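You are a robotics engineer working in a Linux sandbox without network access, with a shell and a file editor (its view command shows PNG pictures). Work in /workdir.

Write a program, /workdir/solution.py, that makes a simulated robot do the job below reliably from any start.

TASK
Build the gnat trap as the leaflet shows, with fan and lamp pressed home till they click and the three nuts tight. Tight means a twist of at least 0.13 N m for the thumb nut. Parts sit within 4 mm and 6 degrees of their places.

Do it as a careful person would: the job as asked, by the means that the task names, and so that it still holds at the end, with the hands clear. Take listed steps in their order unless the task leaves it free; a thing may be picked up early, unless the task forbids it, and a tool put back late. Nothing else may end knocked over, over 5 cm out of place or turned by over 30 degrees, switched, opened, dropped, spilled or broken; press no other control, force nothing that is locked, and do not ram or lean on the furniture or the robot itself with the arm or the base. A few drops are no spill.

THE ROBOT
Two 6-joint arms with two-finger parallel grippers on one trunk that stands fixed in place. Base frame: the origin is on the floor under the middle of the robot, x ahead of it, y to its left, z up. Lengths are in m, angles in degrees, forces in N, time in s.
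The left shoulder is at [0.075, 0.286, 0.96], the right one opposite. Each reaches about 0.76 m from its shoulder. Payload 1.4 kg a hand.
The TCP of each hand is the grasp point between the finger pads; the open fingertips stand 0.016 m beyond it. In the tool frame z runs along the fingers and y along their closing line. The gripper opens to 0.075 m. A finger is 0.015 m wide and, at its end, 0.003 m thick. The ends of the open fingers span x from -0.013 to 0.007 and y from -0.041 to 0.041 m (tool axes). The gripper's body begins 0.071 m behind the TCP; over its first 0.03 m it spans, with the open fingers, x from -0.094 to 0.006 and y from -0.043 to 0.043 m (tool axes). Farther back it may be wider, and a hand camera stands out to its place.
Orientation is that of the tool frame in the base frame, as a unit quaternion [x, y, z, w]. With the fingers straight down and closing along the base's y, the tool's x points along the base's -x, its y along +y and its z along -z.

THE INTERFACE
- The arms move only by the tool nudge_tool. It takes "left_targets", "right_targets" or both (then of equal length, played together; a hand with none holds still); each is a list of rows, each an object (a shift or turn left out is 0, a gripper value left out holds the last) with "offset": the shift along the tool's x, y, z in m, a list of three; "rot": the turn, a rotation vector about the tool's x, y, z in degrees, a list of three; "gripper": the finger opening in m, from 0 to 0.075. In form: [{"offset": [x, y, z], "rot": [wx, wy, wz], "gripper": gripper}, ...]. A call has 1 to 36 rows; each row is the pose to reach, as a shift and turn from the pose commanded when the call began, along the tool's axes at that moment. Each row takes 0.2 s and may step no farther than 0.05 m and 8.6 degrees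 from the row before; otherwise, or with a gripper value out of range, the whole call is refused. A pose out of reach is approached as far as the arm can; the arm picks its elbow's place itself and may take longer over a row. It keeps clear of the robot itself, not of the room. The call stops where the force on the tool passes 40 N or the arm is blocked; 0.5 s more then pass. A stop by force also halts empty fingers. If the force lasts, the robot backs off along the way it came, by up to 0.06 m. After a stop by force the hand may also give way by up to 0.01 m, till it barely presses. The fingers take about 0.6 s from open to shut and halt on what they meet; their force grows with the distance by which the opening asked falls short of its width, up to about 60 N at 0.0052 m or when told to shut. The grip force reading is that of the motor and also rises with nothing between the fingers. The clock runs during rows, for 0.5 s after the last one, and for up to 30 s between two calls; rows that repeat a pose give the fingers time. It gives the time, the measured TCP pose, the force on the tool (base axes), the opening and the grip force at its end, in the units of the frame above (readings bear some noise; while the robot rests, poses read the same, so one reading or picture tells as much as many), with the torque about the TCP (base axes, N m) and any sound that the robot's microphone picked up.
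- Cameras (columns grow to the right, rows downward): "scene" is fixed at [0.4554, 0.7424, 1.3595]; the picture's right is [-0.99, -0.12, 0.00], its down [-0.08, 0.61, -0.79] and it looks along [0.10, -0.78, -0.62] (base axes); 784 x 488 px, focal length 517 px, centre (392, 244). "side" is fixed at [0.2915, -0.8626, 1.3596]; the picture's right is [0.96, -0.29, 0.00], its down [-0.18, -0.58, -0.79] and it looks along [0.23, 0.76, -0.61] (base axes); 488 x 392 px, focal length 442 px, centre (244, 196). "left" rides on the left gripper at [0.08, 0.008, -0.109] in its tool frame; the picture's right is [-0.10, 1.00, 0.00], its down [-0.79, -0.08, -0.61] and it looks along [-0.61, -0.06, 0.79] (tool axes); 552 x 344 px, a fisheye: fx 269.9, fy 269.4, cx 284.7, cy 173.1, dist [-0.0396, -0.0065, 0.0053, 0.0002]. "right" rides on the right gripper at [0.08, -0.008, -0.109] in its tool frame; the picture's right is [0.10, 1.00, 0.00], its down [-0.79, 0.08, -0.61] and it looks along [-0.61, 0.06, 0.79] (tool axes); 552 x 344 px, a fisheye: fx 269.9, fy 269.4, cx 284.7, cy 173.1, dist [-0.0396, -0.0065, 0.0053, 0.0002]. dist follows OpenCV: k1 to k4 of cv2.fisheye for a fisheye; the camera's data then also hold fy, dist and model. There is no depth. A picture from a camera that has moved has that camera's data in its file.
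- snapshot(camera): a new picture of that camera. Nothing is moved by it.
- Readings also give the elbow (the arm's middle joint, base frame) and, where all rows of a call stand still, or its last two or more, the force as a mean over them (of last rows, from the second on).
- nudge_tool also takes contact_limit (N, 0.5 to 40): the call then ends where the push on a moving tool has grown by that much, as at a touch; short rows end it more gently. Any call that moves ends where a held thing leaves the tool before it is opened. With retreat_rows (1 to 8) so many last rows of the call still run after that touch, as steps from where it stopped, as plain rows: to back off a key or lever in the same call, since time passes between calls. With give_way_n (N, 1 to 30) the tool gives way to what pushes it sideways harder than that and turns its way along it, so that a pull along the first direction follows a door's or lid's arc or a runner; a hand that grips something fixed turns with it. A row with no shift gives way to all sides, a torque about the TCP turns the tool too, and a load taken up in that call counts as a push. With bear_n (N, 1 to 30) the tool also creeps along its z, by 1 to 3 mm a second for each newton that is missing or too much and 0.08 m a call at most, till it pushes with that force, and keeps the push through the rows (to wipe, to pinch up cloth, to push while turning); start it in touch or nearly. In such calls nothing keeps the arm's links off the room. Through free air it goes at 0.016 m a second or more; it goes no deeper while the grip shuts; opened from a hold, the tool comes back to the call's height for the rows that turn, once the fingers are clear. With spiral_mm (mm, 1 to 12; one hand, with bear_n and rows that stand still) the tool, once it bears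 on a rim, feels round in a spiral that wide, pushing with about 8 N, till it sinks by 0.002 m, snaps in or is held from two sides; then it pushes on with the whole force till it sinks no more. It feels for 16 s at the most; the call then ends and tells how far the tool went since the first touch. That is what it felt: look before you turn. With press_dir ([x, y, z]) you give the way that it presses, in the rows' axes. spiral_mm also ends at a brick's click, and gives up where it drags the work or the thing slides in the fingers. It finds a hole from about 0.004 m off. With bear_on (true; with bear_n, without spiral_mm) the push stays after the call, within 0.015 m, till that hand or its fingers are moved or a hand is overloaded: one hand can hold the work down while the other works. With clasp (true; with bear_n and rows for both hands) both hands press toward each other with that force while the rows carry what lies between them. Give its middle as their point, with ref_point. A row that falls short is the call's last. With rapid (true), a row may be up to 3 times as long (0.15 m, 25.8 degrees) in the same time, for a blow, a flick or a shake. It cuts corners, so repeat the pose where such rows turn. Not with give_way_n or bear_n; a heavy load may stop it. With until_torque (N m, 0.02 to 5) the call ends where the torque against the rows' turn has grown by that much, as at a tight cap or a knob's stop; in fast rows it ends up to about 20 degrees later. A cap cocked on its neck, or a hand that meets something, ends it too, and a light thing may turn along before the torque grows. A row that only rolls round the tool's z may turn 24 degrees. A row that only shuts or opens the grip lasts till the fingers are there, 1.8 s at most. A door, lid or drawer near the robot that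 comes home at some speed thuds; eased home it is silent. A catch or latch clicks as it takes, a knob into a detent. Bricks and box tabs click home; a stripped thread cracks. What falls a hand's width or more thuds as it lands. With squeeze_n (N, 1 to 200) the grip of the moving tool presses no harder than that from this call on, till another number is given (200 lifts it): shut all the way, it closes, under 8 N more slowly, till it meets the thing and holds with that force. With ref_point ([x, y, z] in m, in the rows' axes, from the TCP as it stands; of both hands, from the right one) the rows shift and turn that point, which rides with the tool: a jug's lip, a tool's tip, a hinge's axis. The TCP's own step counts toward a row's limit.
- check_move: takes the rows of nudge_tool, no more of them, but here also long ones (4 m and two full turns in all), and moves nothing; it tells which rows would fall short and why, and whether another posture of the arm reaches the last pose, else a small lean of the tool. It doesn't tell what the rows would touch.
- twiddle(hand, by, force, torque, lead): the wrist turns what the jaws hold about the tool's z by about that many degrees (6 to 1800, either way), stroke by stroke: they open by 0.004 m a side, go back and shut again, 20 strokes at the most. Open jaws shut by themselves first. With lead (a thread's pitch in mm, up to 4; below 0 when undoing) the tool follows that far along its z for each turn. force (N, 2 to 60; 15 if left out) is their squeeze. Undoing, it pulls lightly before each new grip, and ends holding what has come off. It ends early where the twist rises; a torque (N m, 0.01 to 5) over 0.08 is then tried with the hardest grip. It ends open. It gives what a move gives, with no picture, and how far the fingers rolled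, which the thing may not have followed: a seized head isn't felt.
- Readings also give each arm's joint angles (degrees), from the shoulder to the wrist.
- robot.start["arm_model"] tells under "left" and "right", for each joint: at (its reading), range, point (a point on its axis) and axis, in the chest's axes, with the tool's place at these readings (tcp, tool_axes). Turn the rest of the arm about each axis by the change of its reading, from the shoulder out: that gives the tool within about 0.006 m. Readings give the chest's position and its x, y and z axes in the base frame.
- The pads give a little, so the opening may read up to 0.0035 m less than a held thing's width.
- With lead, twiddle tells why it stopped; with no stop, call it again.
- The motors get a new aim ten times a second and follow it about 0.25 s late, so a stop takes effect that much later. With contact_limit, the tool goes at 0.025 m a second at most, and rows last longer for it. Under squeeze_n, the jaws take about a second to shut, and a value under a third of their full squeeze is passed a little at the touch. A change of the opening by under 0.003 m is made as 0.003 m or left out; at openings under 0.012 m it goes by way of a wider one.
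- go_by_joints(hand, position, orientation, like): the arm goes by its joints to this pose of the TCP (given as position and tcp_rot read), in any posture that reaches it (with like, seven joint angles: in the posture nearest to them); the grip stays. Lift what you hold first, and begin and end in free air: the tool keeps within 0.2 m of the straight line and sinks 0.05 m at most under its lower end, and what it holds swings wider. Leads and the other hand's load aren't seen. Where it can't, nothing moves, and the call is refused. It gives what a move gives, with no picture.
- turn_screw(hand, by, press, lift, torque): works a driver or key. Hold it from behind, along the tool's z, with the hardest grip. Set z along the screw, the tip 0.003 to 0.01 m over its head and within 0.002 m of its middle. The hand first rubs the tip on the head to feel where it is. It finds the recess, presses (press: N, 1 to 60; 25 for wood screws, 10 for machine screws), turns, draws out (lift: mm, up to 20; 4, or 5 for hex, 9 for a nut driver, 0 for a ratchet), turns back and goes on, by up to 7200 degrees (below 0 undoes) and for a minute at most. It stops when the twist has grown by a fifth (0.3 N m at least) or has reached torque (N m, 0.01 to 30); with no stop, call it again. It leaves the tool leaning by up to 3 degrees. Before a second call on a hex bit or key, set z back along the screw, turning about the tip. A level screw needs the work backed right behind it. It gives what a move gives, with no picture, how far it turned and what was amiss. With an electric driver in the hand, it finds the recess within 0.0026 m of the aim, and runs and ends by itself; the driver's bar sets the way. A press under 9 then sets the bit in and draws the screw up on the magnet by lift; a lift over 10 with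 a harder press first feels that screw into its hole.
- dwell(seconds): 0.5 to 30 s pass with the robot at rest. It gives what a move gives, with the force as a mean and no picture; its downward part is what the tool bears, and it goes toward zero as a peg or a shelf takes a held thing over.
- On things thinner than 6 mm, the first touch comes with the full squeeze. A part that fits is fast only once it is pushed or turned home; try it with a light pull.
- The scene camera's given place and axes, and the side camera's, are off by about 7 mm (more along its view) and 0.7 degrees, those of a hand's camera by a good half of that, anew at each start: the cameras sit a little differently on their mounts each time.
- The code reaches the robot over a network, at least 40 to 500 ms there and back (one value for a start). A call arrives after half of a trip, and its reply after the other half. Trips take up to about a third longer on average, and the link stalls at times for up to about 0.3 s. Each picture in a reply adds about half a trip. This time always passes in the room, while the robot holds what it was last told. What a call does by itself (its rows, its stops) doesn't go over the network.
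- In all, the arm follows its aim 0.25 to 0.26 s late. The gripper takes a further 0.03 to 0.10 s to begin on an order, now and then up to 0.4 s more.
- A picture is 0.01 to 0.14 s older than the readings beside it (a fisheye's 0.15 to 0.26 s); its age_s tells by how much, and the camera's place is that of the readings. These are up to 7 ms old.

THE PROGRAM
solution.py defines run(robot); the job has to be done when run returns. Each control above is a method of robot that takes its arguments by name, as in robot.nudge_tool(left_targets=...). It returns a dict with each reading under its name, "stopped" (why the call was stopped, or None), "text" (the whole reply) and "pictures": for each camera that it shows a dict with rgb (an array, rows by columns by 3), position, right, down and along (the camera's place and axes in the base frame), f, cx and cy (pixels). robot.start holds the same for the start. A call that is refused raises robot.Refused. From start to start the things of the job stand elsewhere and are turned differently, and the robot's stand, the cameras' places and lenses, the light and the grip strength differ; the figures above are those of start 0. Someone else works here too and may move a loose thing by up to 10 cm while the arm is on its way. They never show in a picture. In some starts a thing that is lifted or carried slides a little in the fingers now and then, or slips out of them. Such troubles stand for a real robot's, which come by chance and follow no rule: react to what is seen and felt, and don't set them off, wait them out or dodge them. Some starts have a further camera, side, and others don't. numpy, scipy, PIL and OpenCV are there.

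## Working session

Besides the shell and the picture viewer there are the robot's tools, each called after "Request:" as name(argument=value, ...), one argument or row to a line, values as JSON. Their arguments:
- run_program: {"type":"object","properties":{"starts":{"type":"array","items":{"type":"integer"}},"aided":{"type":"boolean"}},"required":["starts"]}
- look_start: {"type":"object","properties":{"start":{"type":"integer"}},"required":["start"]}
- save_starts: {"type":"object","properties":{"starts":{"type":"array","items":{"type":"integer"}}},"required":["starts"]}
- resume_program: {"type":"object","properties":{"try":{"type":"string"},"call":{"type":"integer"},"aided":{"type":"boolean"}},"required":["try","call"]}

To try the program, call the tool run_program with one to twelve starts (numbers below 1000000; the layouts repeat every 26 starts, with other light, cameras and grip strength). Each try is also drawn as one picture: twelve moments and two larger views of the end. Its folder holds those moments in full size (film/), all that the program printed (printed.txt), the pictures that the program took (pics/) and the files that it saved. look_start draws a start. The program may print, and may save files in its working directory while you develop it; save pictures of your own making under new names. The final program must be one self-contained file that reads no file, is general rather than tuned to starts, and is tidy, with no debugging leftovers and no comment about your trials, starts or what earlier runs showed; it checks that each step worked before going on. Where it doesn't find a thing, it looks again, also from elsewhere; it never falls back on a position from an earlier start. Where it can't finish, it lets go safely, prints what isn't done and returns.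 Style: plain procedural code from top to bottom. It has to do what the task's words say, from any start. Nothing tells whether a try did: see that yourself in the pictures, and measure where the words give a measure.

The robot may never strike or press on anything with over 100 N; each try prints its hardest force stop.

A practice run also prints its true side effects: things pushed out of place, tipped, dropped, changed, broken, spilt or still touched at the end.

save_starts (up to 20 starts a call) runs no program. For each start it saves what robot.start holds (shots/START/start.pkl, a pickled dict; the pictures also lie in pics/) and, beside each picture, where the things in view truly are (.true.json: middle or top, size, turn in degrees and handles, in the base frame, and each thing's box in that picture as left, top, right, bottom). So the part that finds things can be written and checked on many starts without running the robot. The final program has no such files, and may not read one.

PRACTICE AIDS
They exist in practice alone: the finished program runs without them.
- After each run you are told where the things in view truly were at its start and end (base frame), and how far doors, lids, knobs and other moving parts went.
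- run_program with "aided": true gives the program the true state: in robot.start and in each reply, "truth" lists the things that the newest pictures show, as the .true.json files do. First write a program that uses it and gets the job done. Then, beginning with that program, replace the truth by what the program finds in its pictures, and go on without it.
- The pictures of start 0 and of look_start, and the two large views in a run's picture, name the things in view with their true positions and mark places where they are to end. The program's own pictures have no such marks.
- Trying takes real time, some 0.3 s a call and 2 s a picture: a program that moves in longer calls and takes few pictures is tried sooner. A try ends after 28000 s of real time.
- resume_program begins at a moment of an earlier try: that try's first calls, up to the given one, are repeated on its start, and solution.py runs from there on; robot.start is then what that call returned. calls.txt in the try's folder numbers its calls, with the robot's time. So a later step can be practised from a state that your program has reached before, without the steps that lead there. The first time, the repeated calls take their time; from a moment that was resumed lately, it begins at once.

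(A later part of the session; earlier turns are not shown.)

```bash
cd /workdir; cat src/g_plan.py src/h_move.py
```

```text
# ------------------------------------------------------------------------------- finding ways

ARM_RADIUS = 40


def joints_to(hand, pose):
    """The joint readings that bring the hand truly to the pose, or None if out of reach."""
    errors = BELIEF['errors'][ARM[hand]]
    aim = joints_for(hand, pose)
    q = aim - errors[OFFSET]
    if slack(q) < -9:
        return None
    for _ in range(3):
        q = q + aim - joints_for(hand, true_hand(hand, q, errors))
    return q if slack(q) > 0.7 else None


def arm_balls(hand, q):
    """Centres of balls that cover the forearm and the wrist."""
    _, _, fore, wrist, _ = chain(hand, q)
    return np.vstack([apply(fore, [(-35 * i, 0, 0) for i in range(8)]),
                      apply(wrist, [(0, 0, 37), (0, 0, 0), (30, 0, 0), (55, 0, 0)])])


def load_of(hand):
    return [(solid_of(name), thing['pose']) for name, thing in THINGS.items() if thing['on'] == hand]


def skin_of(solid, pose):
    return np.insert(apply(pose, solid['skin']), 3, 0, axis=1)


def arm_cloud(hand, pose):
    bodies = hand_bodies(pose, gap_of(hand)) + [(solid, pose @ held) for solid, held in load_of(hand)]
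    corners = np.vstack([apply(place, solid['corners'][::1 + len(solid['corners']) // 100]) for solid, place in bodies])
    return np.vstack([np.insert(arm_balls(hand, joints_for(hand, pose)), 3, ARM_RADIUS + 10, axis=1), np.insert(corners, 3, 15, axis=1)])


def obstacles(without=()):
    """Balls (x, y, z, radius) that cover the things which no hand holds."""
    return np.vstack([skin_of(solid_of(name), place_of(name)) for name, thing in THINGS.items()
                      if thing['on'] not in SIDE and name not in without])


def room(hand, pose, gap, cloud, load=()):
    """The least distance of the arm and its load from the table and the obstacles, up to 30."""
    q = joints_for(hand, pose)
    if slack(q) < 8 and joints_to(hand, pose) is None:
        return -99
    least = 30
    near = cloud[cdist([apply(pose, [-10, 0, -60])], cloud[:, :3])[0] < 220]
    for solid, place in hand_bodies(pose, gap) + [(solid, pose @ held) for solid, held in load]:
        low, high = solid['bounds']
        local = apply(inv(place), near[:, :3])
        around = np.maximum(low - local, local - high).T.max(0) < least + near[:, 3]
        least = min(least, apply(place, solid['corners'])[:, Z].min())
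        if around.any():
            least = min(least, (distance(solid, local[around]) - near[around, 3]).min())
    balls = arm_balls(hand, q)
    tall = cloud[cloud[:, Z] + cloud[:, 3] > balls[:, Z].min() - ARM_RADIUS - least]
    return (cdist(balls, tall[:, :3]) - tall[:, 3] - ARM_RADIUS).min(initial=least)


def way_out(hand, pose, gap, cloud, load=()):
    """Poses that lead in straight lines from a pose among things into open space, or None."""
    start = room(hand, pose, gap, cloud, load)
    if start > 20 or start == -99:
        return [pose] if start > 20 else None
    ahead = spin(Z, bearing(pose[:3, Z] - pose[:3, X]))
    for need, lift, turn, rise in itertools.product((8, 4, 1), (0, 15), (0, 25, -25, 60, -60), (90, 60, 35, 12)):
        if rise == 90 and (lift or turn):
            continue
        corner = shift(0, 0, lift) @ pose
        direction = (ahead @ spin(Z, turn) @ spin(Y, rise))[:3, X] * -1
        for place in between(pose, corner, 8)[:lift] + between(corner, shift(direction * 260) @ corner, 8):
            free = room(hand, place, gap, cloud, load)
            if free < min(need, start - 0.5):
                break
            if free > 20:
                return [pose, corner, place] if lift and place[Z, 3] > corner[Z, 3] else [pose, place]
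    return None


def route(hand, start, goal, gap, cloud, load=()):
    """Joint angles that lead through open space from one pose to another, or None."""
    def clear(a, b):
        shares = RANDOM.permutation(steps(0, 1, 2 / (np.abs(b - a).max() + 0.1)))
        return all(room(hand, chain(hand, a + share * (b - a))[-1], gap, cloud, load) > 13 for share in shares)

    def raised(pose, scale):
        inward = unit((SHOULDER[hand] - pose[:3, 3]) * [1, 1, 0])
        return shift(scale * (RANDOM.random() * UP + RANDOM.random() * inward + RANDOM.normal(0, 0.15, 3))) @ pose

    for scale in [0] + list(np.linspace(60, 400, 150)):
        vias = [raised(pose, scale) for pose in (start, goal) if scale and RANDOM.random() < 0.8]
        stops = [joints_for(hand, pose) for pose in [start, *vias, goal]]
        if all(joints_to(hand, pose) is not None for pose in vias) and all(map(clear, stops, stops[1:])):
            return [joints_to(hand, pose) for pose in [*vias, goal]]
    return None


def viewpoint(hand, target, gap, cloud, across=None):
    """A free pose from which the hand's camera sees the target point: steeply from above, or at
    right angles to a direction. None if there is none."""
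    others = [(solid_of(name), place_of(name)) for name in THINGS if THINGS[name]['on'] not in SIDE
              and distance(solid_of(name), apply(inv(place_of(name)), target[None]))[0] > 12]
    choices = []
    for heading, pitch, away in itertools.product(range(-120, 121, 15), range(-15, 50, 15), (200, 250, 310, 380)):
        axes = pointing(heading, pitch)
        sight = (axes @ CAMERA[hand])[:3, :3] @ unit(np.array([0, -0.22, 1]))
        eye = target - away * sight
        cost = away / 100 + (pitch / 30 if across is None else 4 * abs(sight @ across) - pitch / 60)
        choices.append((cost, eye, shift(eye - apply(axes, CAMERA[hand][:3, 3])) @ axes))
    for _, eye, pose in sorted(choices, key=lambda choice: choice[0]):
        if (slack(joints_for(hand, pose)) > 6 and room(hand, pose, gap, cloud) > 25
                and not hidden(others, target[None], eye, 6)[0]):
            return pose
    return None
# ------------------------------------------------------------------------------- moving and looking

AIM, ROBOT = {}, {}
LAG = {hand: np.zeros(6) for hand in SIDE}
PARKED = {hand: shift(240, 450 * side, 280) @ pointing(30 * side, 0) for hand, side in SIDE.items()}


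def need(condition, trouble):
    if condition is None or condition is False or condition is np.False_:
        raise RuntimeError(trouble)
    return condition


def reading(hand):
    pose = shift(np.multiply(NOW[hand + '_position'], 1000) - [0, 0, TABLE])
    pose[:3, :3] = Rotation.from_quat(NOW[hand + '_tcp_rot']).as_matrix()
    return pose


def play(hand, poses, gap=None, **options):
    """Commands these poses, one in 0.2 s. Gives whether all were played."""
    for first in range(0, len(poses), 36):
        part = poses[first:first + 36]
        rows = [{'offset': (row[:3] / 1000).tolist(), 'rot': row[3:].tolist()}
                for row in [unscrew(inv(AIM[hand]) @ pose) for pose in part]]
        if gap is not None:
            rows[0]['gripper'] = gap / 1000
        reply = ROBOT['robot'].nudge_tool(**{hand + '_targets': rows}, **options)
        NOW.update(reply)
        note_joints(hand, joints_for(hand, reading(hand)))
        if reply['stopped'] or 'out of reach' in reply:
            AIM[hand] = reading(hand)
            return False
        AIM[hand] = part[-1]
    return True


def eased(hand, stops, speed=40):
    """Poses for a smooth move through joint angles that comes to rest at each of them."""
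    poses = []
    for a, b in zip(stops, stops[1:]):
        for count in itertools.count(1):
            part = [chain(hand, a + (b - a) * (1 - math.cos(math.pi * i / count)) / 2)[-1] for i in range(count + 1)]
            moves = np.array([unscrew(inv(p) @ q) for p, q in zip(part, part[1:])])
            if max(norm(moves[:, :3], axis=1).max() / speed, norm(moves[:, 3:], axis=1).max() / 8) < 1:
                break
        poses += part[1:] + part[-1:]
    return poses


def command(hand, pose):
    """The pose to command so that the hand truly comes to this one."""
    q = need(joints_to(hand, pose), 'a pose is out of reach')
    return chain(hand, q + np.clip(2 * (q - JOINTS[hand]), -BACKLASH, BACKLASH) - LAG[hand])[-1]


def slide(hand, *poses, step=8, touch=False, **options):
    """Moves in straight lines through true poses. Unless it may touch, the joints' lag is learnt."""
    way = []
    for a, b in zip((place_of(hand), *poses), poses):
        way += between(a, b, step, step / 3) + [b]
    done = play(hand, [command(hand, pose) for pose in way], **options)
    if not touch:
        need(done, 'the hand met something')
        LAG[hand] += 0.3 * (joints_for(hand, reading(hand)) - joints_for(hand, AIM[hand]) - LAG[hand]).clip(-0.6, 0.6)
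    return done


def fingers(hand, gap, **options):
    play(hand, [AIM[hand]] * 2, gap, **options)


def all_around(hand, *poses):
    """Obstacles for a hand: the things, and the other arm where it is and at these poses."""
    other = OTHER[hand]
    return np.vstack([obstacles()] + [arm_cloud(other, pose) for pose in (place_of(other), *poses)])


def travel(hand, goal):
    """Takes the hand and its load to a true pose, keeping clear of everything."""
    around = gap_of(hand), all_around(hand), load_of(hand)
    out = need(way_out(hand, place_of(hand), *around), 'no way out for the hand')
    into = need(way_out(hand, goal, *around), 'no way in for the hand')[::-1]
    stops = need(route(hand, out[-1], into[0], *around), 'no free way for the hand')
    if out[1:]:
        slide(hand, *out[1:], step=10)
    need(play(hand, eased(hand, [joints_for(hand, AIM[hand])] + stops, 30 if load_of(hand) else 40)),
         'the hand met something on its way')
    if into[1:]:
        slide(hand, *into[1:], step=10)


def picture(hand):
    errors = BELIEF['errors'][ARM[hand]]
    view = dict(ROBOT['robot'].snapshot(camera=hand)['pictures'][hand], hand=hand, q=JOINTS[hand],
                pose=true_camera(hand, JOINTS[hand], errors), own=hand_bodies(place_of(hand), gap_of(hand))[:3])
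    prepare(view, 2 if THINGS else 7)
    return view


def look(hand, *names):
    """Measures things in a new picture. Gives for each whether it showed where expected."""
    view = picture(hand)
    return {name: measure(view, name) for name in names}


# Poses of the left hand for a first look at the table: x, y, z, heading, pitch and roll.
SURVEY = [(330, 460, 240, 10, 10, 0), (420, 500, 240, -40, 10, 0), (530, 420, 240, 20, 25, 0),
          (560, 220, 240, -25, 30, 0), (450, 250, 240, 45, 10, 0), (450, 90, 250, -10, 20, -20),
          (330, 80, 240, -60, -5, 0), (260, 170, 300, -10, 15, 20), (300, 300, 260, -50, 0, 0)]


def survey():
    """Looks over the table with both hands, learns the arms' errors and finds the things."""
    def go(hand, pose):
        poses = eased(hand, [joints_for(hand, AIM[hand]), joints_for(hand, pose)])
        need(play(hand, poses + poses[-1:], 75), 'the hand met something above the table')

    views = []
    for hand in SIDE:
        AIM[hand], JOINTS[hand] = reading(hand), joints_for(hand, reading(hand))
    for hand in SIDE:
        go(hand, PARKED[hand])
    for hand, side in SIDE.items():
        for x, y, z, heading, pitch, roll in SURVEY:
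            go(hand, shift(x, y * side, z) @ pointing(heading * side, pitch, roll * side))
            views.append(picture(hand))
        go(hand, PARKED[hand])
    BELIEF['errors'], BELIEF['spread'], points = calibrate(views)
    put('leaflet', leaflet_pose(points), None, 0)
    for hand in SIDE:
        own = [view for view in views if view['hand'] == hand]
        TABLE_TONE[hand] = table_tone(own)
        for view in own:
            view['own'] = hand_bodies(view['pose'] @ inv(CAMERA[hand] @ screw(BELIEF['errors'][ARM[hand]][MOUNT])), 75)[:3]
            prepare(view, 2)
            paint(view, TABLE_TONE[hand])
    for kind, pose in search(KINDS, views, [('leaflet', place_of('leaflet'))]):
        number = [thing['kind'] for thing in THINGS.values()].count(kind) + 1
        put(f'{kind} {number}' if KINDS.count(kind) > 1 else kind, pose, None, resting_spread(pose, 1, 1))
```

```bash
cd /workdir; cat src/i_hold.py src/j_task.py; cat tmp/build.py tmp/hooks.py tmp/mock.py tmp/lg.sh tmp/ed.py
```

```text
# ------------------------------------------------------------------------------- choosing grips

# For each kind: the width to grip, the height of the grip, and its depth beyond the TCP.
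GRIPS = {'cup': (3, 32, 9), 'duct': (3, 26, 9), 'lure': (25, 17, 10), 'rotor': (16, 17, 11),
         'grid': (26, 18.5, 10), 'lamp': (20, 33, 10), 'short': (16, 34, 6), 'long': (16, 62, 4),
         'roof': (24, 28, 4), 'nut': (22, 8.5, 11)}


def grips(kind, lying):
    """Tool poses in the thing's frame, each with a cost for its awkwardness."""
    _, height, depth = GRIPS[kind]
    found = []
    for pitch in range(-80, 81, 10) if lying else range(-15, 71, 3 if kind == 'cup' else 5):
        for heading in np.arange(0, 120, 7.5) if kind in ('duct', 'roof') else [0]:
            for side in (-39.5, 39.5) if kind in ('cup', 'duct') else [0]:
                ahead = 0.27 * pitch - 7 if side else 0
                found.append((abs(pitch - 25) / 60, spin(Z, heading) @ shift(ahead, side, height)
                              @ pointing(0, pitch) @ shift(-1, 0, -depth)))
    return sorted(found, key=lambda grip: grip[0])


def gaps(kind):
    """The openings for taking, holding and letting go."""
    width = GRIPS[kind][0]
    return width + 14, width, max(13, width + 5)


def turned(kind, pose):
    """The poses that look the same as this one."""
    return [pose @ spin(Z, angle) for angle in np.arange(0, 360, {'duct': 120, 'roof': 120, 'cup': 3}.get(kind, 7.5))]


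def cheapest(hand, kind, pose, grip, judge):
    """The three best turns of a pose for a grip, as (cost, pose, what the judge found)."""
    options, best = [], []
    for option in turned(kind, pose):
        tool = option @ grip
        q = joints_for(hand, tool) - BELIEF['errors'][ARM[hand]][OFFSET]
        if slack(q) > -4 and abs(tool[Z, Y]) < 0.2:
            options.append(((abs(q[4] - 90) + abs(q[5])) / 200 + max(0, 8 - slack(q)) / 8 + 5 * abs(tool[Z, Y]), option))
    for strain, option in sorted(options, key=lambda option: option[0]):
        if best and strain > best[0][0]:
            break
        cost, finding = judge(option @ grip)
        if cost < math.inf:
            best = sorted(best + [(strain + cost, option, finding)], key=lambda option: option[0])
    return best[:3]


def tightness(least):
    return math.inf if least < 0.8 else 4 / (min(least, 8) + 0.5) - 4 / 8.5


def pick_options(hand, kind, pose, grip, cloud):
    cloud = np.vstack([cloud, skin_of(SHAPES[kind], pose)])
    return cheapest(hand, kind, pose, grip,
                    lambda tool: (tightness(room(hand, tool, gaps(kind)[0], cloud)), None))


def seat_options(hand, kind, seat, grip, cloud):
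    """Turns of a seat (pose, height to start from, greatest fall), each with its least fall."""
    pose, entry, greatest = seat

    def judge(tool):
        best, least = (math.inf, None), 30
        top = joints_to(hand, shift(0, 0, entry + 4) @ tool)
        if top is None or slack(top) < 3:
            return best
        for height in sorted({*steps(0, entry + 4, 12), *steps(0, greatest, 4)}, reverse=True):
            least = min(least, *[room(hand, shift(0, 0, height) @ tool, gap, cloud) for gap in gaps(kind)[1:]])
            if least < 0.8:
                break
            if height <= greatest and tightness(least) + height / 15 < best[0]:
                best = tightness(least) + height / 15, height
        return best[0] + max(0, 8 - slack(top)) / 8, best[1]

    return cheapest(hand, kind, pose, grip, judge)


def can_pick(hand, kind, pose, grip, cloud):
    lifted = shift(0, 0, 25 if kind == 'long' else 5) @ pose @ grip
    return (way_out(hand, pose @ grip, gaps(kind)[0], np.vstack([cloud, skin_of(SHAPES[kind], pose)]))
            and way_out(hand, lifted, gaps(kind)[1], cloud, [(SHAPES[kind], inv(grip))]))


def can_seat(hand, kind, pose, entry, fall, grip, cloud):
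    return (way_out(hand, shift(0, 0, entry) @ pose @ grip, gaps(kind)[1], cloud, [(SHAPES[kind], inv(grip))])
            and way_out(hand, shift(0, 0, fall) @ pose @ grip, gaps(kind)[2], cloud))


def plan(kind, pose, seat, cloud):
    """The hand, the turned pose and the grip that best bring a thing to a seat, or None."""
    choices = []
    for awkward, grip in grips(kind, pose[Z, Z] < 0.5):
        if len(choices) > 5 and awkward + 0.3 > min(choice[0] for choice in choices):
            break
        for hand in SIDE:
            picks = pick_options(hand, kind, pose, grip, cloud)
            seats = picks and seat_options(hand, kind, seat, grip, cloud)
            choices += [(awkward + a + b, hand, grip, start, end, fall) for a, start, _ in picks for b, end, fall in seats]
    for cost, hand, grip, start, end, fall in sorted(choices, key=lambda choice: choice[0])[:25]:
        if can_pick(hand, kind, start, grip, cloud) and can_seat(hand, kind, end, seat[1], fall, grip, cloud):
            return hand, start, grip, end, fall, cost
    return None


def on_rod(number, height):
    return spin(Z, 120 * number) @ shift(ROD_RING, 0, height)


# The leaflet's steps: the kind, what it goes on, its seat there, the height over the seat at
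# which it is lined up, and the height from which it may be let slide.
STEPS = ([('cup', 'base', shift(0, 0, 24), 9, 3), ('lure', 'cup', shift(0, 0, 4), 10, 3)]
         + [('short', 'base', on_rod(i, 24), 154, 45) for i in range(3)]
         + [('duct', 'base', shift(0, 0, 68), 110, 40), ('rotor', 'duct', shift(0, 0, 12), 12, 0),
            ('grid', 'duct', shift(0, 0, 28), 10, 0), ('lamp', 'grid', shift(0, 0, 11), 16, 0)]
         + [('long', 'base', on_rod(i, 74), 104, 30) for i in range(3)]
         + [('roof', 'base', shift(0, 0, 162), 16, 0)]
         + [('nut', 'base', on_rod(i, 174), 4, 0) for i in range(3)])
# ------------------------------------------------------------------------------- handling parts

def middle(name):
    return apply(place_of(name), np.mean(solid_of(name)['bounds'], 0))


def pick(hand, name, grip):
    kind = THINGS[name]['kind']
    fingers(hand, gaps(kind)[0])
    travel(hand, need(viewpoint(hand, middle(name), gap_of(hand), all_around(hand)), 'no view'))
    loosen(name, 2, 2)
    look(hand, name)
    way = need(way_out(hand, place_of(name) @ grip, gaps(kind)[0], obstacles()), 'no way in')[::-1]
    travel(hand, way[0])
    look(hand, name)
    slide(hand, *[place_of(name) @ grip @ inv(way[-1]) @ pose for pose in way[1:]])
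    look(hand, name)
    slide(hand, place_of(name) @ grip)
    fingers(hand, 0, squeeze_n=30)
    put(name, inv(grip), hand, np.diag([1.5, 1.5, 1.5, 2, 2, 2]) ** 2)
    slide(hand, shift(0, 0, 25 if kind == 'long' else 6) @ place_of(hand))
    look(hand, name)


def seat_part(hand, name, onto, seat, entry, fall):
    other, kind = OTHER[hand], THINGS[name]['kind']

    def tool(height):
        return place_of(onto) @ shift(0, 0, height) @ seat @ inv(THINGS[name]['pose'])

    mouth = apply(place_of(onto) @ seat, [0, 0, entry])
    sight = unit((mouth - (tool(entry) @ CAMERA[hand])[:3, 3]) * [1, 1, 0])
    travel(hand, need(way_out(hand, tool(entry + 4), gap_of(hand), obstacles(), load_of(hand)), 'no way in')[-1])
    loosen(name, 1, 2)
    look(hand, 'base', name)
    fingers(other, 75)
    travel(other, need(viewpoint(other, mouth, 75, all_around(other, tool(entry), tool(fall)), sight), 'no view'))
    loosen('base', 1, 0.5)
    look(other, *{'base': 0, onto: 0}, name)
    travel(hand, tool(entry + 4))
    def off():
        return unscrew(inv(place_of(onto) @ seat) @ place_of(name))

    def sink(height):
        slide(hand, tool(height), step=3 if height > entry - 20 else 6, touch=True)
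        note('down', height, off() - [0, 0, height, 0, 0, 0])
        return off()[Z] - height < 2.3 or height == 0 and off()[Z] < 3.2

    for attempt in range(8):
        for turn in range(2 if attempt == 0 else 1):
            look(other, *{'base': 0, onto: 0}, name)
            look(hand, *{'base': 0, onto: 0}, name)
            note('miss', off() - [0, 0, entry, 0, 0, 0])
            slide(hand, tool(entry))
        heights = [height for height in (entry - 8, entry - 14, entry - 35, entry - 60, entry - 90) if height > fall + 2]
        if all(map(sink, heights + [fall])):
            break
        slide(hand, tool(entry + 1), step=5)
        loosen(name, 0.7, 2)
        loosen('base', 1, 0.5)
    else:
        need(False, 'does not go in')
    loosen(name, 1, 2)
    look(other, *{'base': 0, onto: 0}, name)
    note('at', unscrew(inv(place_of(onto) @ seat) @ place_of(name)))
    if kind in ('rotor', 'lamp'):
        for depth in range(-2, -22, -3):
            play(hand, [shift(0, 0, -3) @ AIM[hand]] * 3)
            note('press', unscrew(inv(place_of(onto) @ seat) @ place_of(name)))
            if 'click' in NOW['text'] or NOW['stopped']: break
        look(other, *{'base': 0, onto: 0}, name)
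        AIM_ = play(hand, [reading(hand)])
    fingers(hand, gaps(kind)[2])
    put(name, seat, onto, np.diag([0.7, 0.7, 2, 0.7, 0.7, 0.5]) ** 2)
    travel(hand, PARKED[hand])
    loosen('base', 1, 0.5)
    look(other, 'base', name)
    note('seated', unscrew(inv(seat) @ THINGS[name]['pose']))
    travel(other, PARKED[other])


def do_step(kind, onto, seat, entry, fall):
    name = [n for n, t in THINGS.items() if t['kind'] == kind and t['on'] is None][0]
    hand, start, grip, end, fall, cost = need(plan(kind, place_of(name), (place_of(onto) @ seat, entry, fall), obstacles([name])), 'no plan')
    note('plan', name, hand, round(math.degrees(math.acos(-(end @ grip)[Z, Z]))), fall, round(cost, 1))
    turn = inv(place_of(name)) @ start
    pick(hand, name, turn @ grip)
    seat_part(hand, name, onto, inv(place_of(onto)) @ end @ inv(turn), entry, fall)


def run(robot):
    ROBOT['robot'] = robot
    NOW.update(robot.start)
    first = restore()
    if first is None:
        survey()
    for number, step in enumerate(STEPS):
        if (first or 0) <= number < LAST:
            checkpoint(number)
            do_step(*step)
    checkpoint(LAST)
import sys,glob,base64,zlib,pickle
# build.py LAST [state.pkl] [extra.py]
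src='\n\n'.join(open(f).read().strip('\n')+'\n' for f in sorted(glob.glob('/workdir/src/*.py')))
state=[a for a in sys.argv[2:] if a.endswith('.pkl')];extra=[a for a in sys.argv[2:] if a.endswith('.py')]
b=base64.b64encode(zlib.compress(open(state[0],'rb').read())).decode() if state else ''
if state: print('call',pickle.load(open(state[0],'rb'))[1])
out=src+''.join(open(e).read() for e in extra)+f'\nLAST={sys.argv[1]}\nSTATE={b!r}\n'+open('/workdir/tmp/hooks.py').read()
compile(out,'s','exec');open('/workdir/solution.py','w').write(out)
# ---- development hooks
import pickle,base64,zlib,time as _time,traceback
np.set_printoptions(precision=1,suppress=True,linewidth=200)
DEV={'n':0,'over':[],'pics':{},'t0':_time.time()}
def note(*a):
    with open('log.txt','a') as f: print('%4d'%DEV['n'],*[round(float(x),2) if isinstance(x,(float,np.floating)) else x for x in a],file=f)
class Spy:
    def __init__(s,r): s.r=r;s.start=r.start
    def __getattr__(s,k):
        def call(**a):
            r=getattr(s.r,k)(**a);DEV['n']+=1
            if k!='snapshot':
                h='left' if 'left_targets' in a else 'right'
                extra={x:y for x,y in a.items() if 'targets' not in x}
                words=[l for l in r['text'].split('\n') if not l.startswith(('left','right','time','chest'))]
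                note('  .',h[0],len(a.get(h+'_targets',[])),'t%.0f'%r['time'],'z%.1f'%(r[h+'_position'][2]*1000-720),'F',np.array(r[h+'_wrist_force']),'T%.2f'%r[h+'_torque'][2],'gap%.1f/%.0f'%(r[h+'_finger_gap']*1000,r[h+'_finger_force']),extra or '',' '.join(words)[:300])
            return r
        return call
_fit=fit
def fit(solid,pose,spread,views,others):
    r=_fit(solid,pose,spread,views,others);DEV['fit']=(r,spread,others);return r
_measure=measure
def measure(view,name):
    r=_measure(view,name);(M,b,sup,n),sp,others=DEV['fit']
    view['pose']=true_camera(view['hand'],JOINTS[view['hand']],BELIEF['errors'][ARM[view['hand']]])
    u=np.linalg.solve(np.eye(6)+M@sp,b);note('  see',view['hand'][0],name,r,'%.2f'%sup,n,sp@u,'chi %.0f'%(u@sp@u))
    DEV['over'].append((DEV['n'],view['hand'],name,visible_edges(view,solid_of(name),place_of(name),others)[0].astype(np.float32),view['pose'],place_of(name),place_of(view['hand']),gap_of(view['hand'])));DEV['pics'][DEV['n']]=cv2.imencode('.jpg',view['rgb'][...,::-1],[1,96])[1]
    return r
def checkpoint(k):
    note('== step',k,'real %.0f cpu %.0f'%(_time.time()-DEV['t0'],_time.process_time()))
    pickle.dump((k,DEV['n'],BELIEF,THINGS,JOINTS,{a:b for a,b in NOW.items() if a not in('pictures','truth')},TABLE_TONE,AIM,LAG),open(f'state{k}.pkl','wb'))
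def restore():
    if not STATE: return None
    k,DEV['n'],*ds=pickle.loads(zlib.decompress(base64.b64decode(STATE)))
    for d,e in zip((BELIEF,THINGS,JOINTS,NOW,TABLE_TONE,AIM,LAG),ds): d.update(e)
    return k
_run=run
def run(robot):
    try: _run(Spy(robot))
    except Exception: note(traceback.format_exc()[-900:]);print(traceback.format_exc()[-200:])
    pickle.dump((DEV['over'],DEV['pics']),open('over.pkl','wb'))
# mock.py start... : runs solution.py's motion logic on an ideal robot, pictures stubbed
import sys,os,pickle,time,glob
os.makedirs('/tmp/mock%d'%os.getpid(),exist_ok=True);os.chdir('/tmp/mock%d'%os.getpid())
SRC=open('/workdir/solution.py').read()
for s in map(int,sys.argv[1:]):
    G={};exec(compile(SRC,'solution.py','exec'),G);np=G['np']
    if os.path.exists('log.txt'): os.remove('log.txt')
    class R:
        Refused=ValueError
        def __init__(r):
            r.P=dict(G['PARKED']);r.gap={'left':.075,'right':.075};r.t=0;r.start=r.reply()
        def reply(r):
            d=dict(stopped=None,text='click',time=r.t)
            for h in r.P:
                d.update({h+'_position':(r.P[h][:3,3]+[0,0,720])/1000,h+'_tcp_rot':G['Rotation'].from_matrix(r.P[h][:3,:3]).as_quat(),h+'_wrist_force':np.zeros(3),h+'_torque':np.zeros(3),h+'_finger_gap':r.gap[h],h+'_finger_force':0})
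            return d
        def nudge_tool(r,**a):
            for h in r.P:
                rows=a.get(h+'_targets')
                if not rows: continue
                assert len(rows)<=36;last=np.eye(4)
                for w in rows:
                    T=G['screw'](np.r_[np.multiply(w['offset'],1000),w['rot']]);d=G['unscrew'](np.linalg.inv(last)@T);last=T
                    assert np.linalg.norm(d[:3])<50 and np.linalg.norm(d[3:])<8.6,d
                    if 'gripper' in w:
                        r.gap[h]=w['gripper']
                        if w['gripper']==0:
                            p=G['place_of'](h)[:3,3];n=min((n for n in G['THINGS'] if n.split()[0] in G['GRIPS']),key=lambda n:G['distance'](G['solid_of'](n),G['apply'](np.linalg.inv(G['place_of'](n)),p[None]))[0])
                            r.gap[h]=G['GRIPS'][n.split()[0]][0]/1000
                r.P[h]=r.P[h]@T;r.t+=.2*len(rows)+.6
            return r.reply()
    def survey():
        k,_,*ds=pickle.load(open(f'/workdir/tmp/s0/{s}.pkl','rb'))
        for d,e in zip((G['BELIEF'],G['THINGS']),ds): d.update(e)
        for h in G['SIDE']: G['AIM'][h]=G['reading'](h);G['JOINTS'][h]=G['joints_for'](h,G['reading'](h))
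    G['survey']=survey;G['picture']=lambda h:{'hand':h};G['measure']=lambda v,n:True;G['restore']=lambda:None
    if os.path.exists('/workdir/tmp/mockextra.py'): exec(open('/workdir/tmp/mockextra.py').read(),G)
    t0=time.time();r=R();G['run'](r)
    L=open('log.txt').read().split('\n')
    print(s,'calls',G['DEV']['n'],'t %.0f cpu %.0f'%(r.t,time.time()-t0),' | '.join(' '.join(l.split()[2:]) for l in L if ' plan ' in l[:11]),flush=True)
    if any('Traceback' in l or 'Error' in l for l in L): print('\n'.join(L[-14:]))
    os.system(f'cp log.txt /workdir/tmp/mock{s}.txt')
#!/bin/bash
# lg.sh run from to [grep -v pattern]
awk -v a=$2 -v b=$3 '$1+0>=a && $1+0<=b' /workdir/runs/$1*/log.txt | sed -E 's/(left|right) joints allow.*: \[[^]]*\]//; s/ +/ /g; s/\[ /[/g; s/\. /, /g; s/-0,/0,/g; s/True/+/; s/ , / /' | grep -vE "${4:-XXX}" | cut -c1-${W:-200}
def sub(f,a,b):
    import glob
    f=glob.glob('/workdir/src/'+f+'*')[0] if '/' not in f else f
    s=open(f).read();assert s.count(a)==1,(f,s.count(a),a);open(f,'w').write(s.replace(a,b))
```

```bash
cd /workdir; cat tmp/x3.py; echo ------; cat tmp/x4.py; echo -----; cat tmp/mockextra.py; echo ----; cat tmp/pl.py tmp/truth.py tmp/ov.py; sed -n 1,60p tmp/dev.py; W=170 tmp/lg.sh 014 0 120 'XXX' | head -70
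```

```text
KP = np.array([300, 350, 250, 13, 13, 13])
def jacobian(hand, q):
    pose = chain(hand, q)[-1]
    moves = np.array([unscrew(inv(pose) @ chain(hand, q + step)[-1]) for step in np.eye(6) * 1e-3]).T / 1e-3
    return np.kron(np.eye(2), pose[:3, :3]) @ moves

def bearing_on(hand, pose, force, twist=0):
    q = joints_for(hand, command(hand, pose))
    J=jacobian(hand,q)
    return chain(hand, q + (J[:3].T @ [0,0,-force] *0.0573 + J[3:].T@[0,0,-twist]) * 57.3/ KP)[-1]

def truth(rod):
    r=ROBOT['robot'].snapshot(camera='scene')
    for t in r.get('truth',[]):
        c=np.array(t['centre'])*1000-[0,0,720]
        if t['name']=='thumb nut' and c[2]>100 and norm(c-rod)<40 or 'base' in t['name']: note('   truth',t['name'][-4:],c,t['yaw'],t['tilt'],{k:v for k,v in t.items() if k not in('name','centre','size','yaw','tilt','foot_top_z','box')} or '')


def run(robot):
    ROBOT['robot'] = robot
    NOW.update(robot.start)
    k=restore();hand='right';other='left';name='nut 1'
    rod=min(range(3),key=lambda i:norm(apply(place_of('base')@on_rod(i,0),[0,0,0])-[559,-115,0]))
    def top(z): return shift(apply(place_of('base')@on_rod(rod,z),[0,0,0]))
    grip=shift(0,0,9)@pointing(0,40)@shift(-1,0,-11)
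    hi,lo=65,-25;mouth=top(175)[:3,3]


    arc=lambda a,b,s: np.linspace(a,b,math.ceil(abs(a-b)/s)+1)
    P=lambda x:command(hand,top(167)@spin(Z,x)@grip)
    THINGS[name]['pose'][2,3]=167.3
    for i in range(2):
        fingers(hand,30)
        play(hand,[P(x) for x in arc(lo,hi,7.5)])
        loosen('base',1,.5);loosen(name,.1,.1)
        look(other,'base','roof',name);look(hand,'base','roof',name)
        slide(hand,top(167)@spin(Z,hi)@grip)
        fingers(hand,0,squeeze_n=200)
        a=hi
        for b in ((40,10,0,-10,-15,-20,-25),(60,55,50,45,40,30,20,10))[i]:
            play(hand,[P(x) for x in arc(a,b,4)]+[P(b)]*2);a=b
            note('a',b,'lag',unscrew(reading(hand)@inv(AIM[hand]))[3:],(reading(hand)-AIM[hand])[:3,3],np.array(NOW[hand+'_torque'])*100)
            truth(mouth)
        lo=a
    fingers(hand,30);truth(mouth)
------

KP = np.array([300, 350, 250, 13, 13, 13])
def jacobian(hand, q):
    pose = chain(hand, q)[-1]
    moves = np.array([unscrew(inv(pose) @ chain(hand, q + step)[-1]) for step in np.eye(6) * 1e-3]).T / 1e-3
    return np.kron(np.eye(2), pose[:3, :3]) @ moves

def bearing_on(hand, pose, force, twist=0):
    q = joints_for(hand, command(hand, pose))
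    J=jacobian(hand,q)
    return chain(hand, q + (J[:3].T @ [0,0,-force] *0.0573 + J[3:].T@[0,0,-twist]) * 57.3/ KP)[-1]


def run(robot):
    ROBOT['robot'] = robot
    NOW.update(robot.start)
    k=restore();hand='left'
    fingers(hand,0)
    for pitch,h0 in ((50,6),(60,30),(70,60)):
        T=lambda h: shift(660,260,h)@pointing(-4,pitch)@shift(-1,0,-10)
        if pitch==50: travel(hand,T(70));h0=14
        slide(hand,shift(0,0,30)@place_of(hand),T(h0+30),T(h0+2))
        for h in range(h0,h0-22,-3):
            slide(hand,T(h),touch=True)
            P=place_of(hand);note(pitch,h,'grip z',apply(P,[1,0,10])[2],'tip',apply(P,[6.5,0,16])[2],'cam corner',apply(P,[104,0,-104])[2],'pitch',math.degrees(math.acos(-P[2,2])),np.array(NOW[hand+'_torque'])[1],NOW[hand+'_wrist_force'][2])
            if NOW[hand+'_wrist_force'][2]>7: break
        slide(hand,T(h0+10),touch=True)
-----
_route=route
def route(hand,start,goal,gap,cloud,load=()):
    r=_route(hand,start,goal,gap,cloud,load)
    if r is None: print('ROUTE',hand,start[:3,3],goal[:3,3],joints_for(hand,start),joints_for(hand,goal),room(hand,start,gap,cloud,load),room(hand,goal,gap,cloud,load));pickle.dump((hand,start,goal,gap,cloud,load,BELIEF),open('/workdir/tmp/fail.pkl','wb'))
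    return r
_wo=way_out
def way_out(hand,pose,gap,cloud,load=()):
    r=_wo(hand,pose,gap,cloud,load)
    if r is None and traceback.extract_stack()[-2].name in('travel','pick'): print('WAY',hand,pose[:3,3],joints_for(hand,pose),room(hand,pose,gap,cloud,load),room(hand,pose,gap,cloud),[round(room(hand,shift(0,0,z)@pose,gap,cloud,load),1) for z in range(-4,170,12)])
    return r
----
exec(open('tmp/dev.py').read()); load('a_arm','b_cal','c_shapes','d_see','e_find','f_know','g_plan','h_move','i_hold')
def setup(s):
    THINGS.clear()
    V,x,C,truth=pickle.load(open(f'tmp/cal{s}.pkl','rb'));F=pickle.load(open(f'tmp/found{s}.pkl','rb'))
    BELIEF.update(errors=x,spread=C)
    for h in SIDE: JOINTS[h]=joints_for(h,PARKED[h]);NOW[h+'_finger_gap']=.075
    for kind,pose in F:
        number = [thing['kind'] for thing in THINGS.values()].count(kind) + 1
        put(f'{kind} {number}' if KINDS.count(kind) > 1 else kind, pose, None, resting_spread(pose, 1, 1))
def pitch_of(T): return round(math.degrees(math.atan2(math.hypot(*T[:2,2]),-T[2,2])))
import json
def true_things(s):
    out=[]
    for f in glob.glob(f'shots/{s}/**/*.true.json',recursive=True):
        for t in json.load(open(f))['things']:
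            if not any(o['name']==t['name'] and norm(np.subtract(o['centre'],t['centre']))<.003 for o in out): out.append(t)
    return out
# ov.py run call[:zoom] ... : pictures with the fitted outlines, cropped round the last thing measured
exec(open('/workdir/tmp/dev.py').read())
run=glob.glob('/workdir/runs/'+sys.argv[1]+'*')[0];O,PICS=pickle.load(open(run+'/over.pkl','rb'));ims=[]
for a in sys.argv[2:]:
    n,z=(list(map(float,a.split(':')))+[1])[:2];n=int(n)
    o=[e for e in O if e[0]==n];im=cv2.imdecode(PICS[n],1)
    c=o[-1][3].mean(0) if z>1 and o and len(o[-1][3]) else np.array([275.5,171.5])
    A=np.array([[z,0,275.5-z*c[0]],[0,z,171.5-z*c[1]]]);im=cv2.warpAffine(im,A,(552,344),flags=cv2.INTER_CUBIC)
    for e,col in zip(o[::-1],((0,0,255),(0,255,255),(255,255,0),(255,0,255))*3):
        for p in e[3]@A[:,:2].T+A[:,2]: cv2.circle(im,tuple(np.int32(p*16)),10,col,-1,cv2.LINE_AA,4)
    cv2.putText(im,a,(5,20),0,.6,(255,255,255),2);ims.append(im)
mont(ims,min(len(ims),2),'/workdir/tmp/a.png')
import pickle,cv2,numpy as np,sys,glob,time
np.set_printoptions(precision=2,suppress=True,linewidth=200)
def mont(ims,cols,out='tmp/a.png'):
    H=max(i.shape[0] for i in ims);W=max(i.shape[1] for i in ims)
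    ims=[cv2.copyMakeBorder(i,0,H-i.shape[0],0,W-i.shape[1],cv2.BORDER_CONSTANT) for i in ims]
    while len(ims)%cols: ims.append(ims[0]*0)
    cv2.imwrite(out,np.vstack([np.hstack(ims[i:i+cols]) for i in range(0,len(ims),cols)]))
def survey_log(s):
    return pickle.load(open(sorted(glob.glob(f'runs/009_start{s}/log.pkl')+glob.glob(f'runs/010_start{s}/log.pkl'))[0],'rb'))
def load(*parts):
    import __main__
    for p in parts: exec(compile(open(f'src/{p}.py').read(),f'src/{p}.py','exec'),__main__.__dict__)
def raw_views(L):
    import __main__ as m
    V=[]
    for e in L:
        h=e['h'];P=m.shift(np.multiply(e['read'][h+'_position'],1000)-[0,0,720]);P[:3,:3]=m.Rotation.from_quat(e['read'][h+'_tcp_rot']).as_matrix()
        V.append(dict(e['pic'],hand=h,q=m.joints_for(h,P),gap=e['read'][h+'_finger_gap']*1000))
    return V
NAMES={'gnat trap base':'base','catch cup':'cup','scent lure':'lure','fan duct':'duct','lamp grid':'grid','rain roof':'roof','short spacer':'short','long spacer':'long','fan rotor':'rotor','violet lamp':'lamp','thumb nut':'nut'}
def cal_views(s):
    V,x,C,truth=pickle.load(open(f'tmp/cal{s}.pkl','rb'))
    for v in V:
        e=x[:31] if v['hand']=='left' else x[31:]
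        v['own']=hand_bodies(v['pose']@inv(CAMERA[v['hand']]@screw(e[MOUNT])),v['gap'])[:3]; prepare(v,2)
    for h in SIDE:
        t=table_tone([v for v in V if v['hand']==h])
        for v in V:
            if v['hand']==h: paint(v,t)
    return V,x,C,truth
def over_view(run,n,name):
    d=glob.glob(f'runs/{run}*')[0];O,PICS=pickle.load(open(d+'/over.pkl','rb'))
    e=[o for o in O if o[0]==n and o[2]==name][0];s=int(d.split('start')[1])
    lens=pickle.load(open(f'shots/{s}/start.pkl','rb'))['pictures'][e[1]]
    v=dict(lens,rgb=cv2.imdecode(PICS[n],1)[...,::-1].copy(),pose=e[4],own=hand_bodies(e[6],e[7])[:3],hand=e[1]);prepare(v,2)
    return v,e[5]
def draw(v,solid,pose,z=1,others=[]):
    p=visible_edges(v,solid,pose,others)[0];c=(p.min(0)+p.max(0))/2 if z>1 else np.array([275.5,171.5])
    A=np.array([[z,0,275.5-z*c[0]],[0,z,171.5-z*c[1]]]);im=cv2.warpAffine(v['rgb'][...,::-1].copy(),A,(552,344),flags=cv2.INTER_CUBIC)
    for q in p@A[:,:2].T+A[:,2]: cv2.circle(im,tuple(np.int32(q*16)),10,(0,0,255),-1,cv2.LINE_AA,4)
    return im
```

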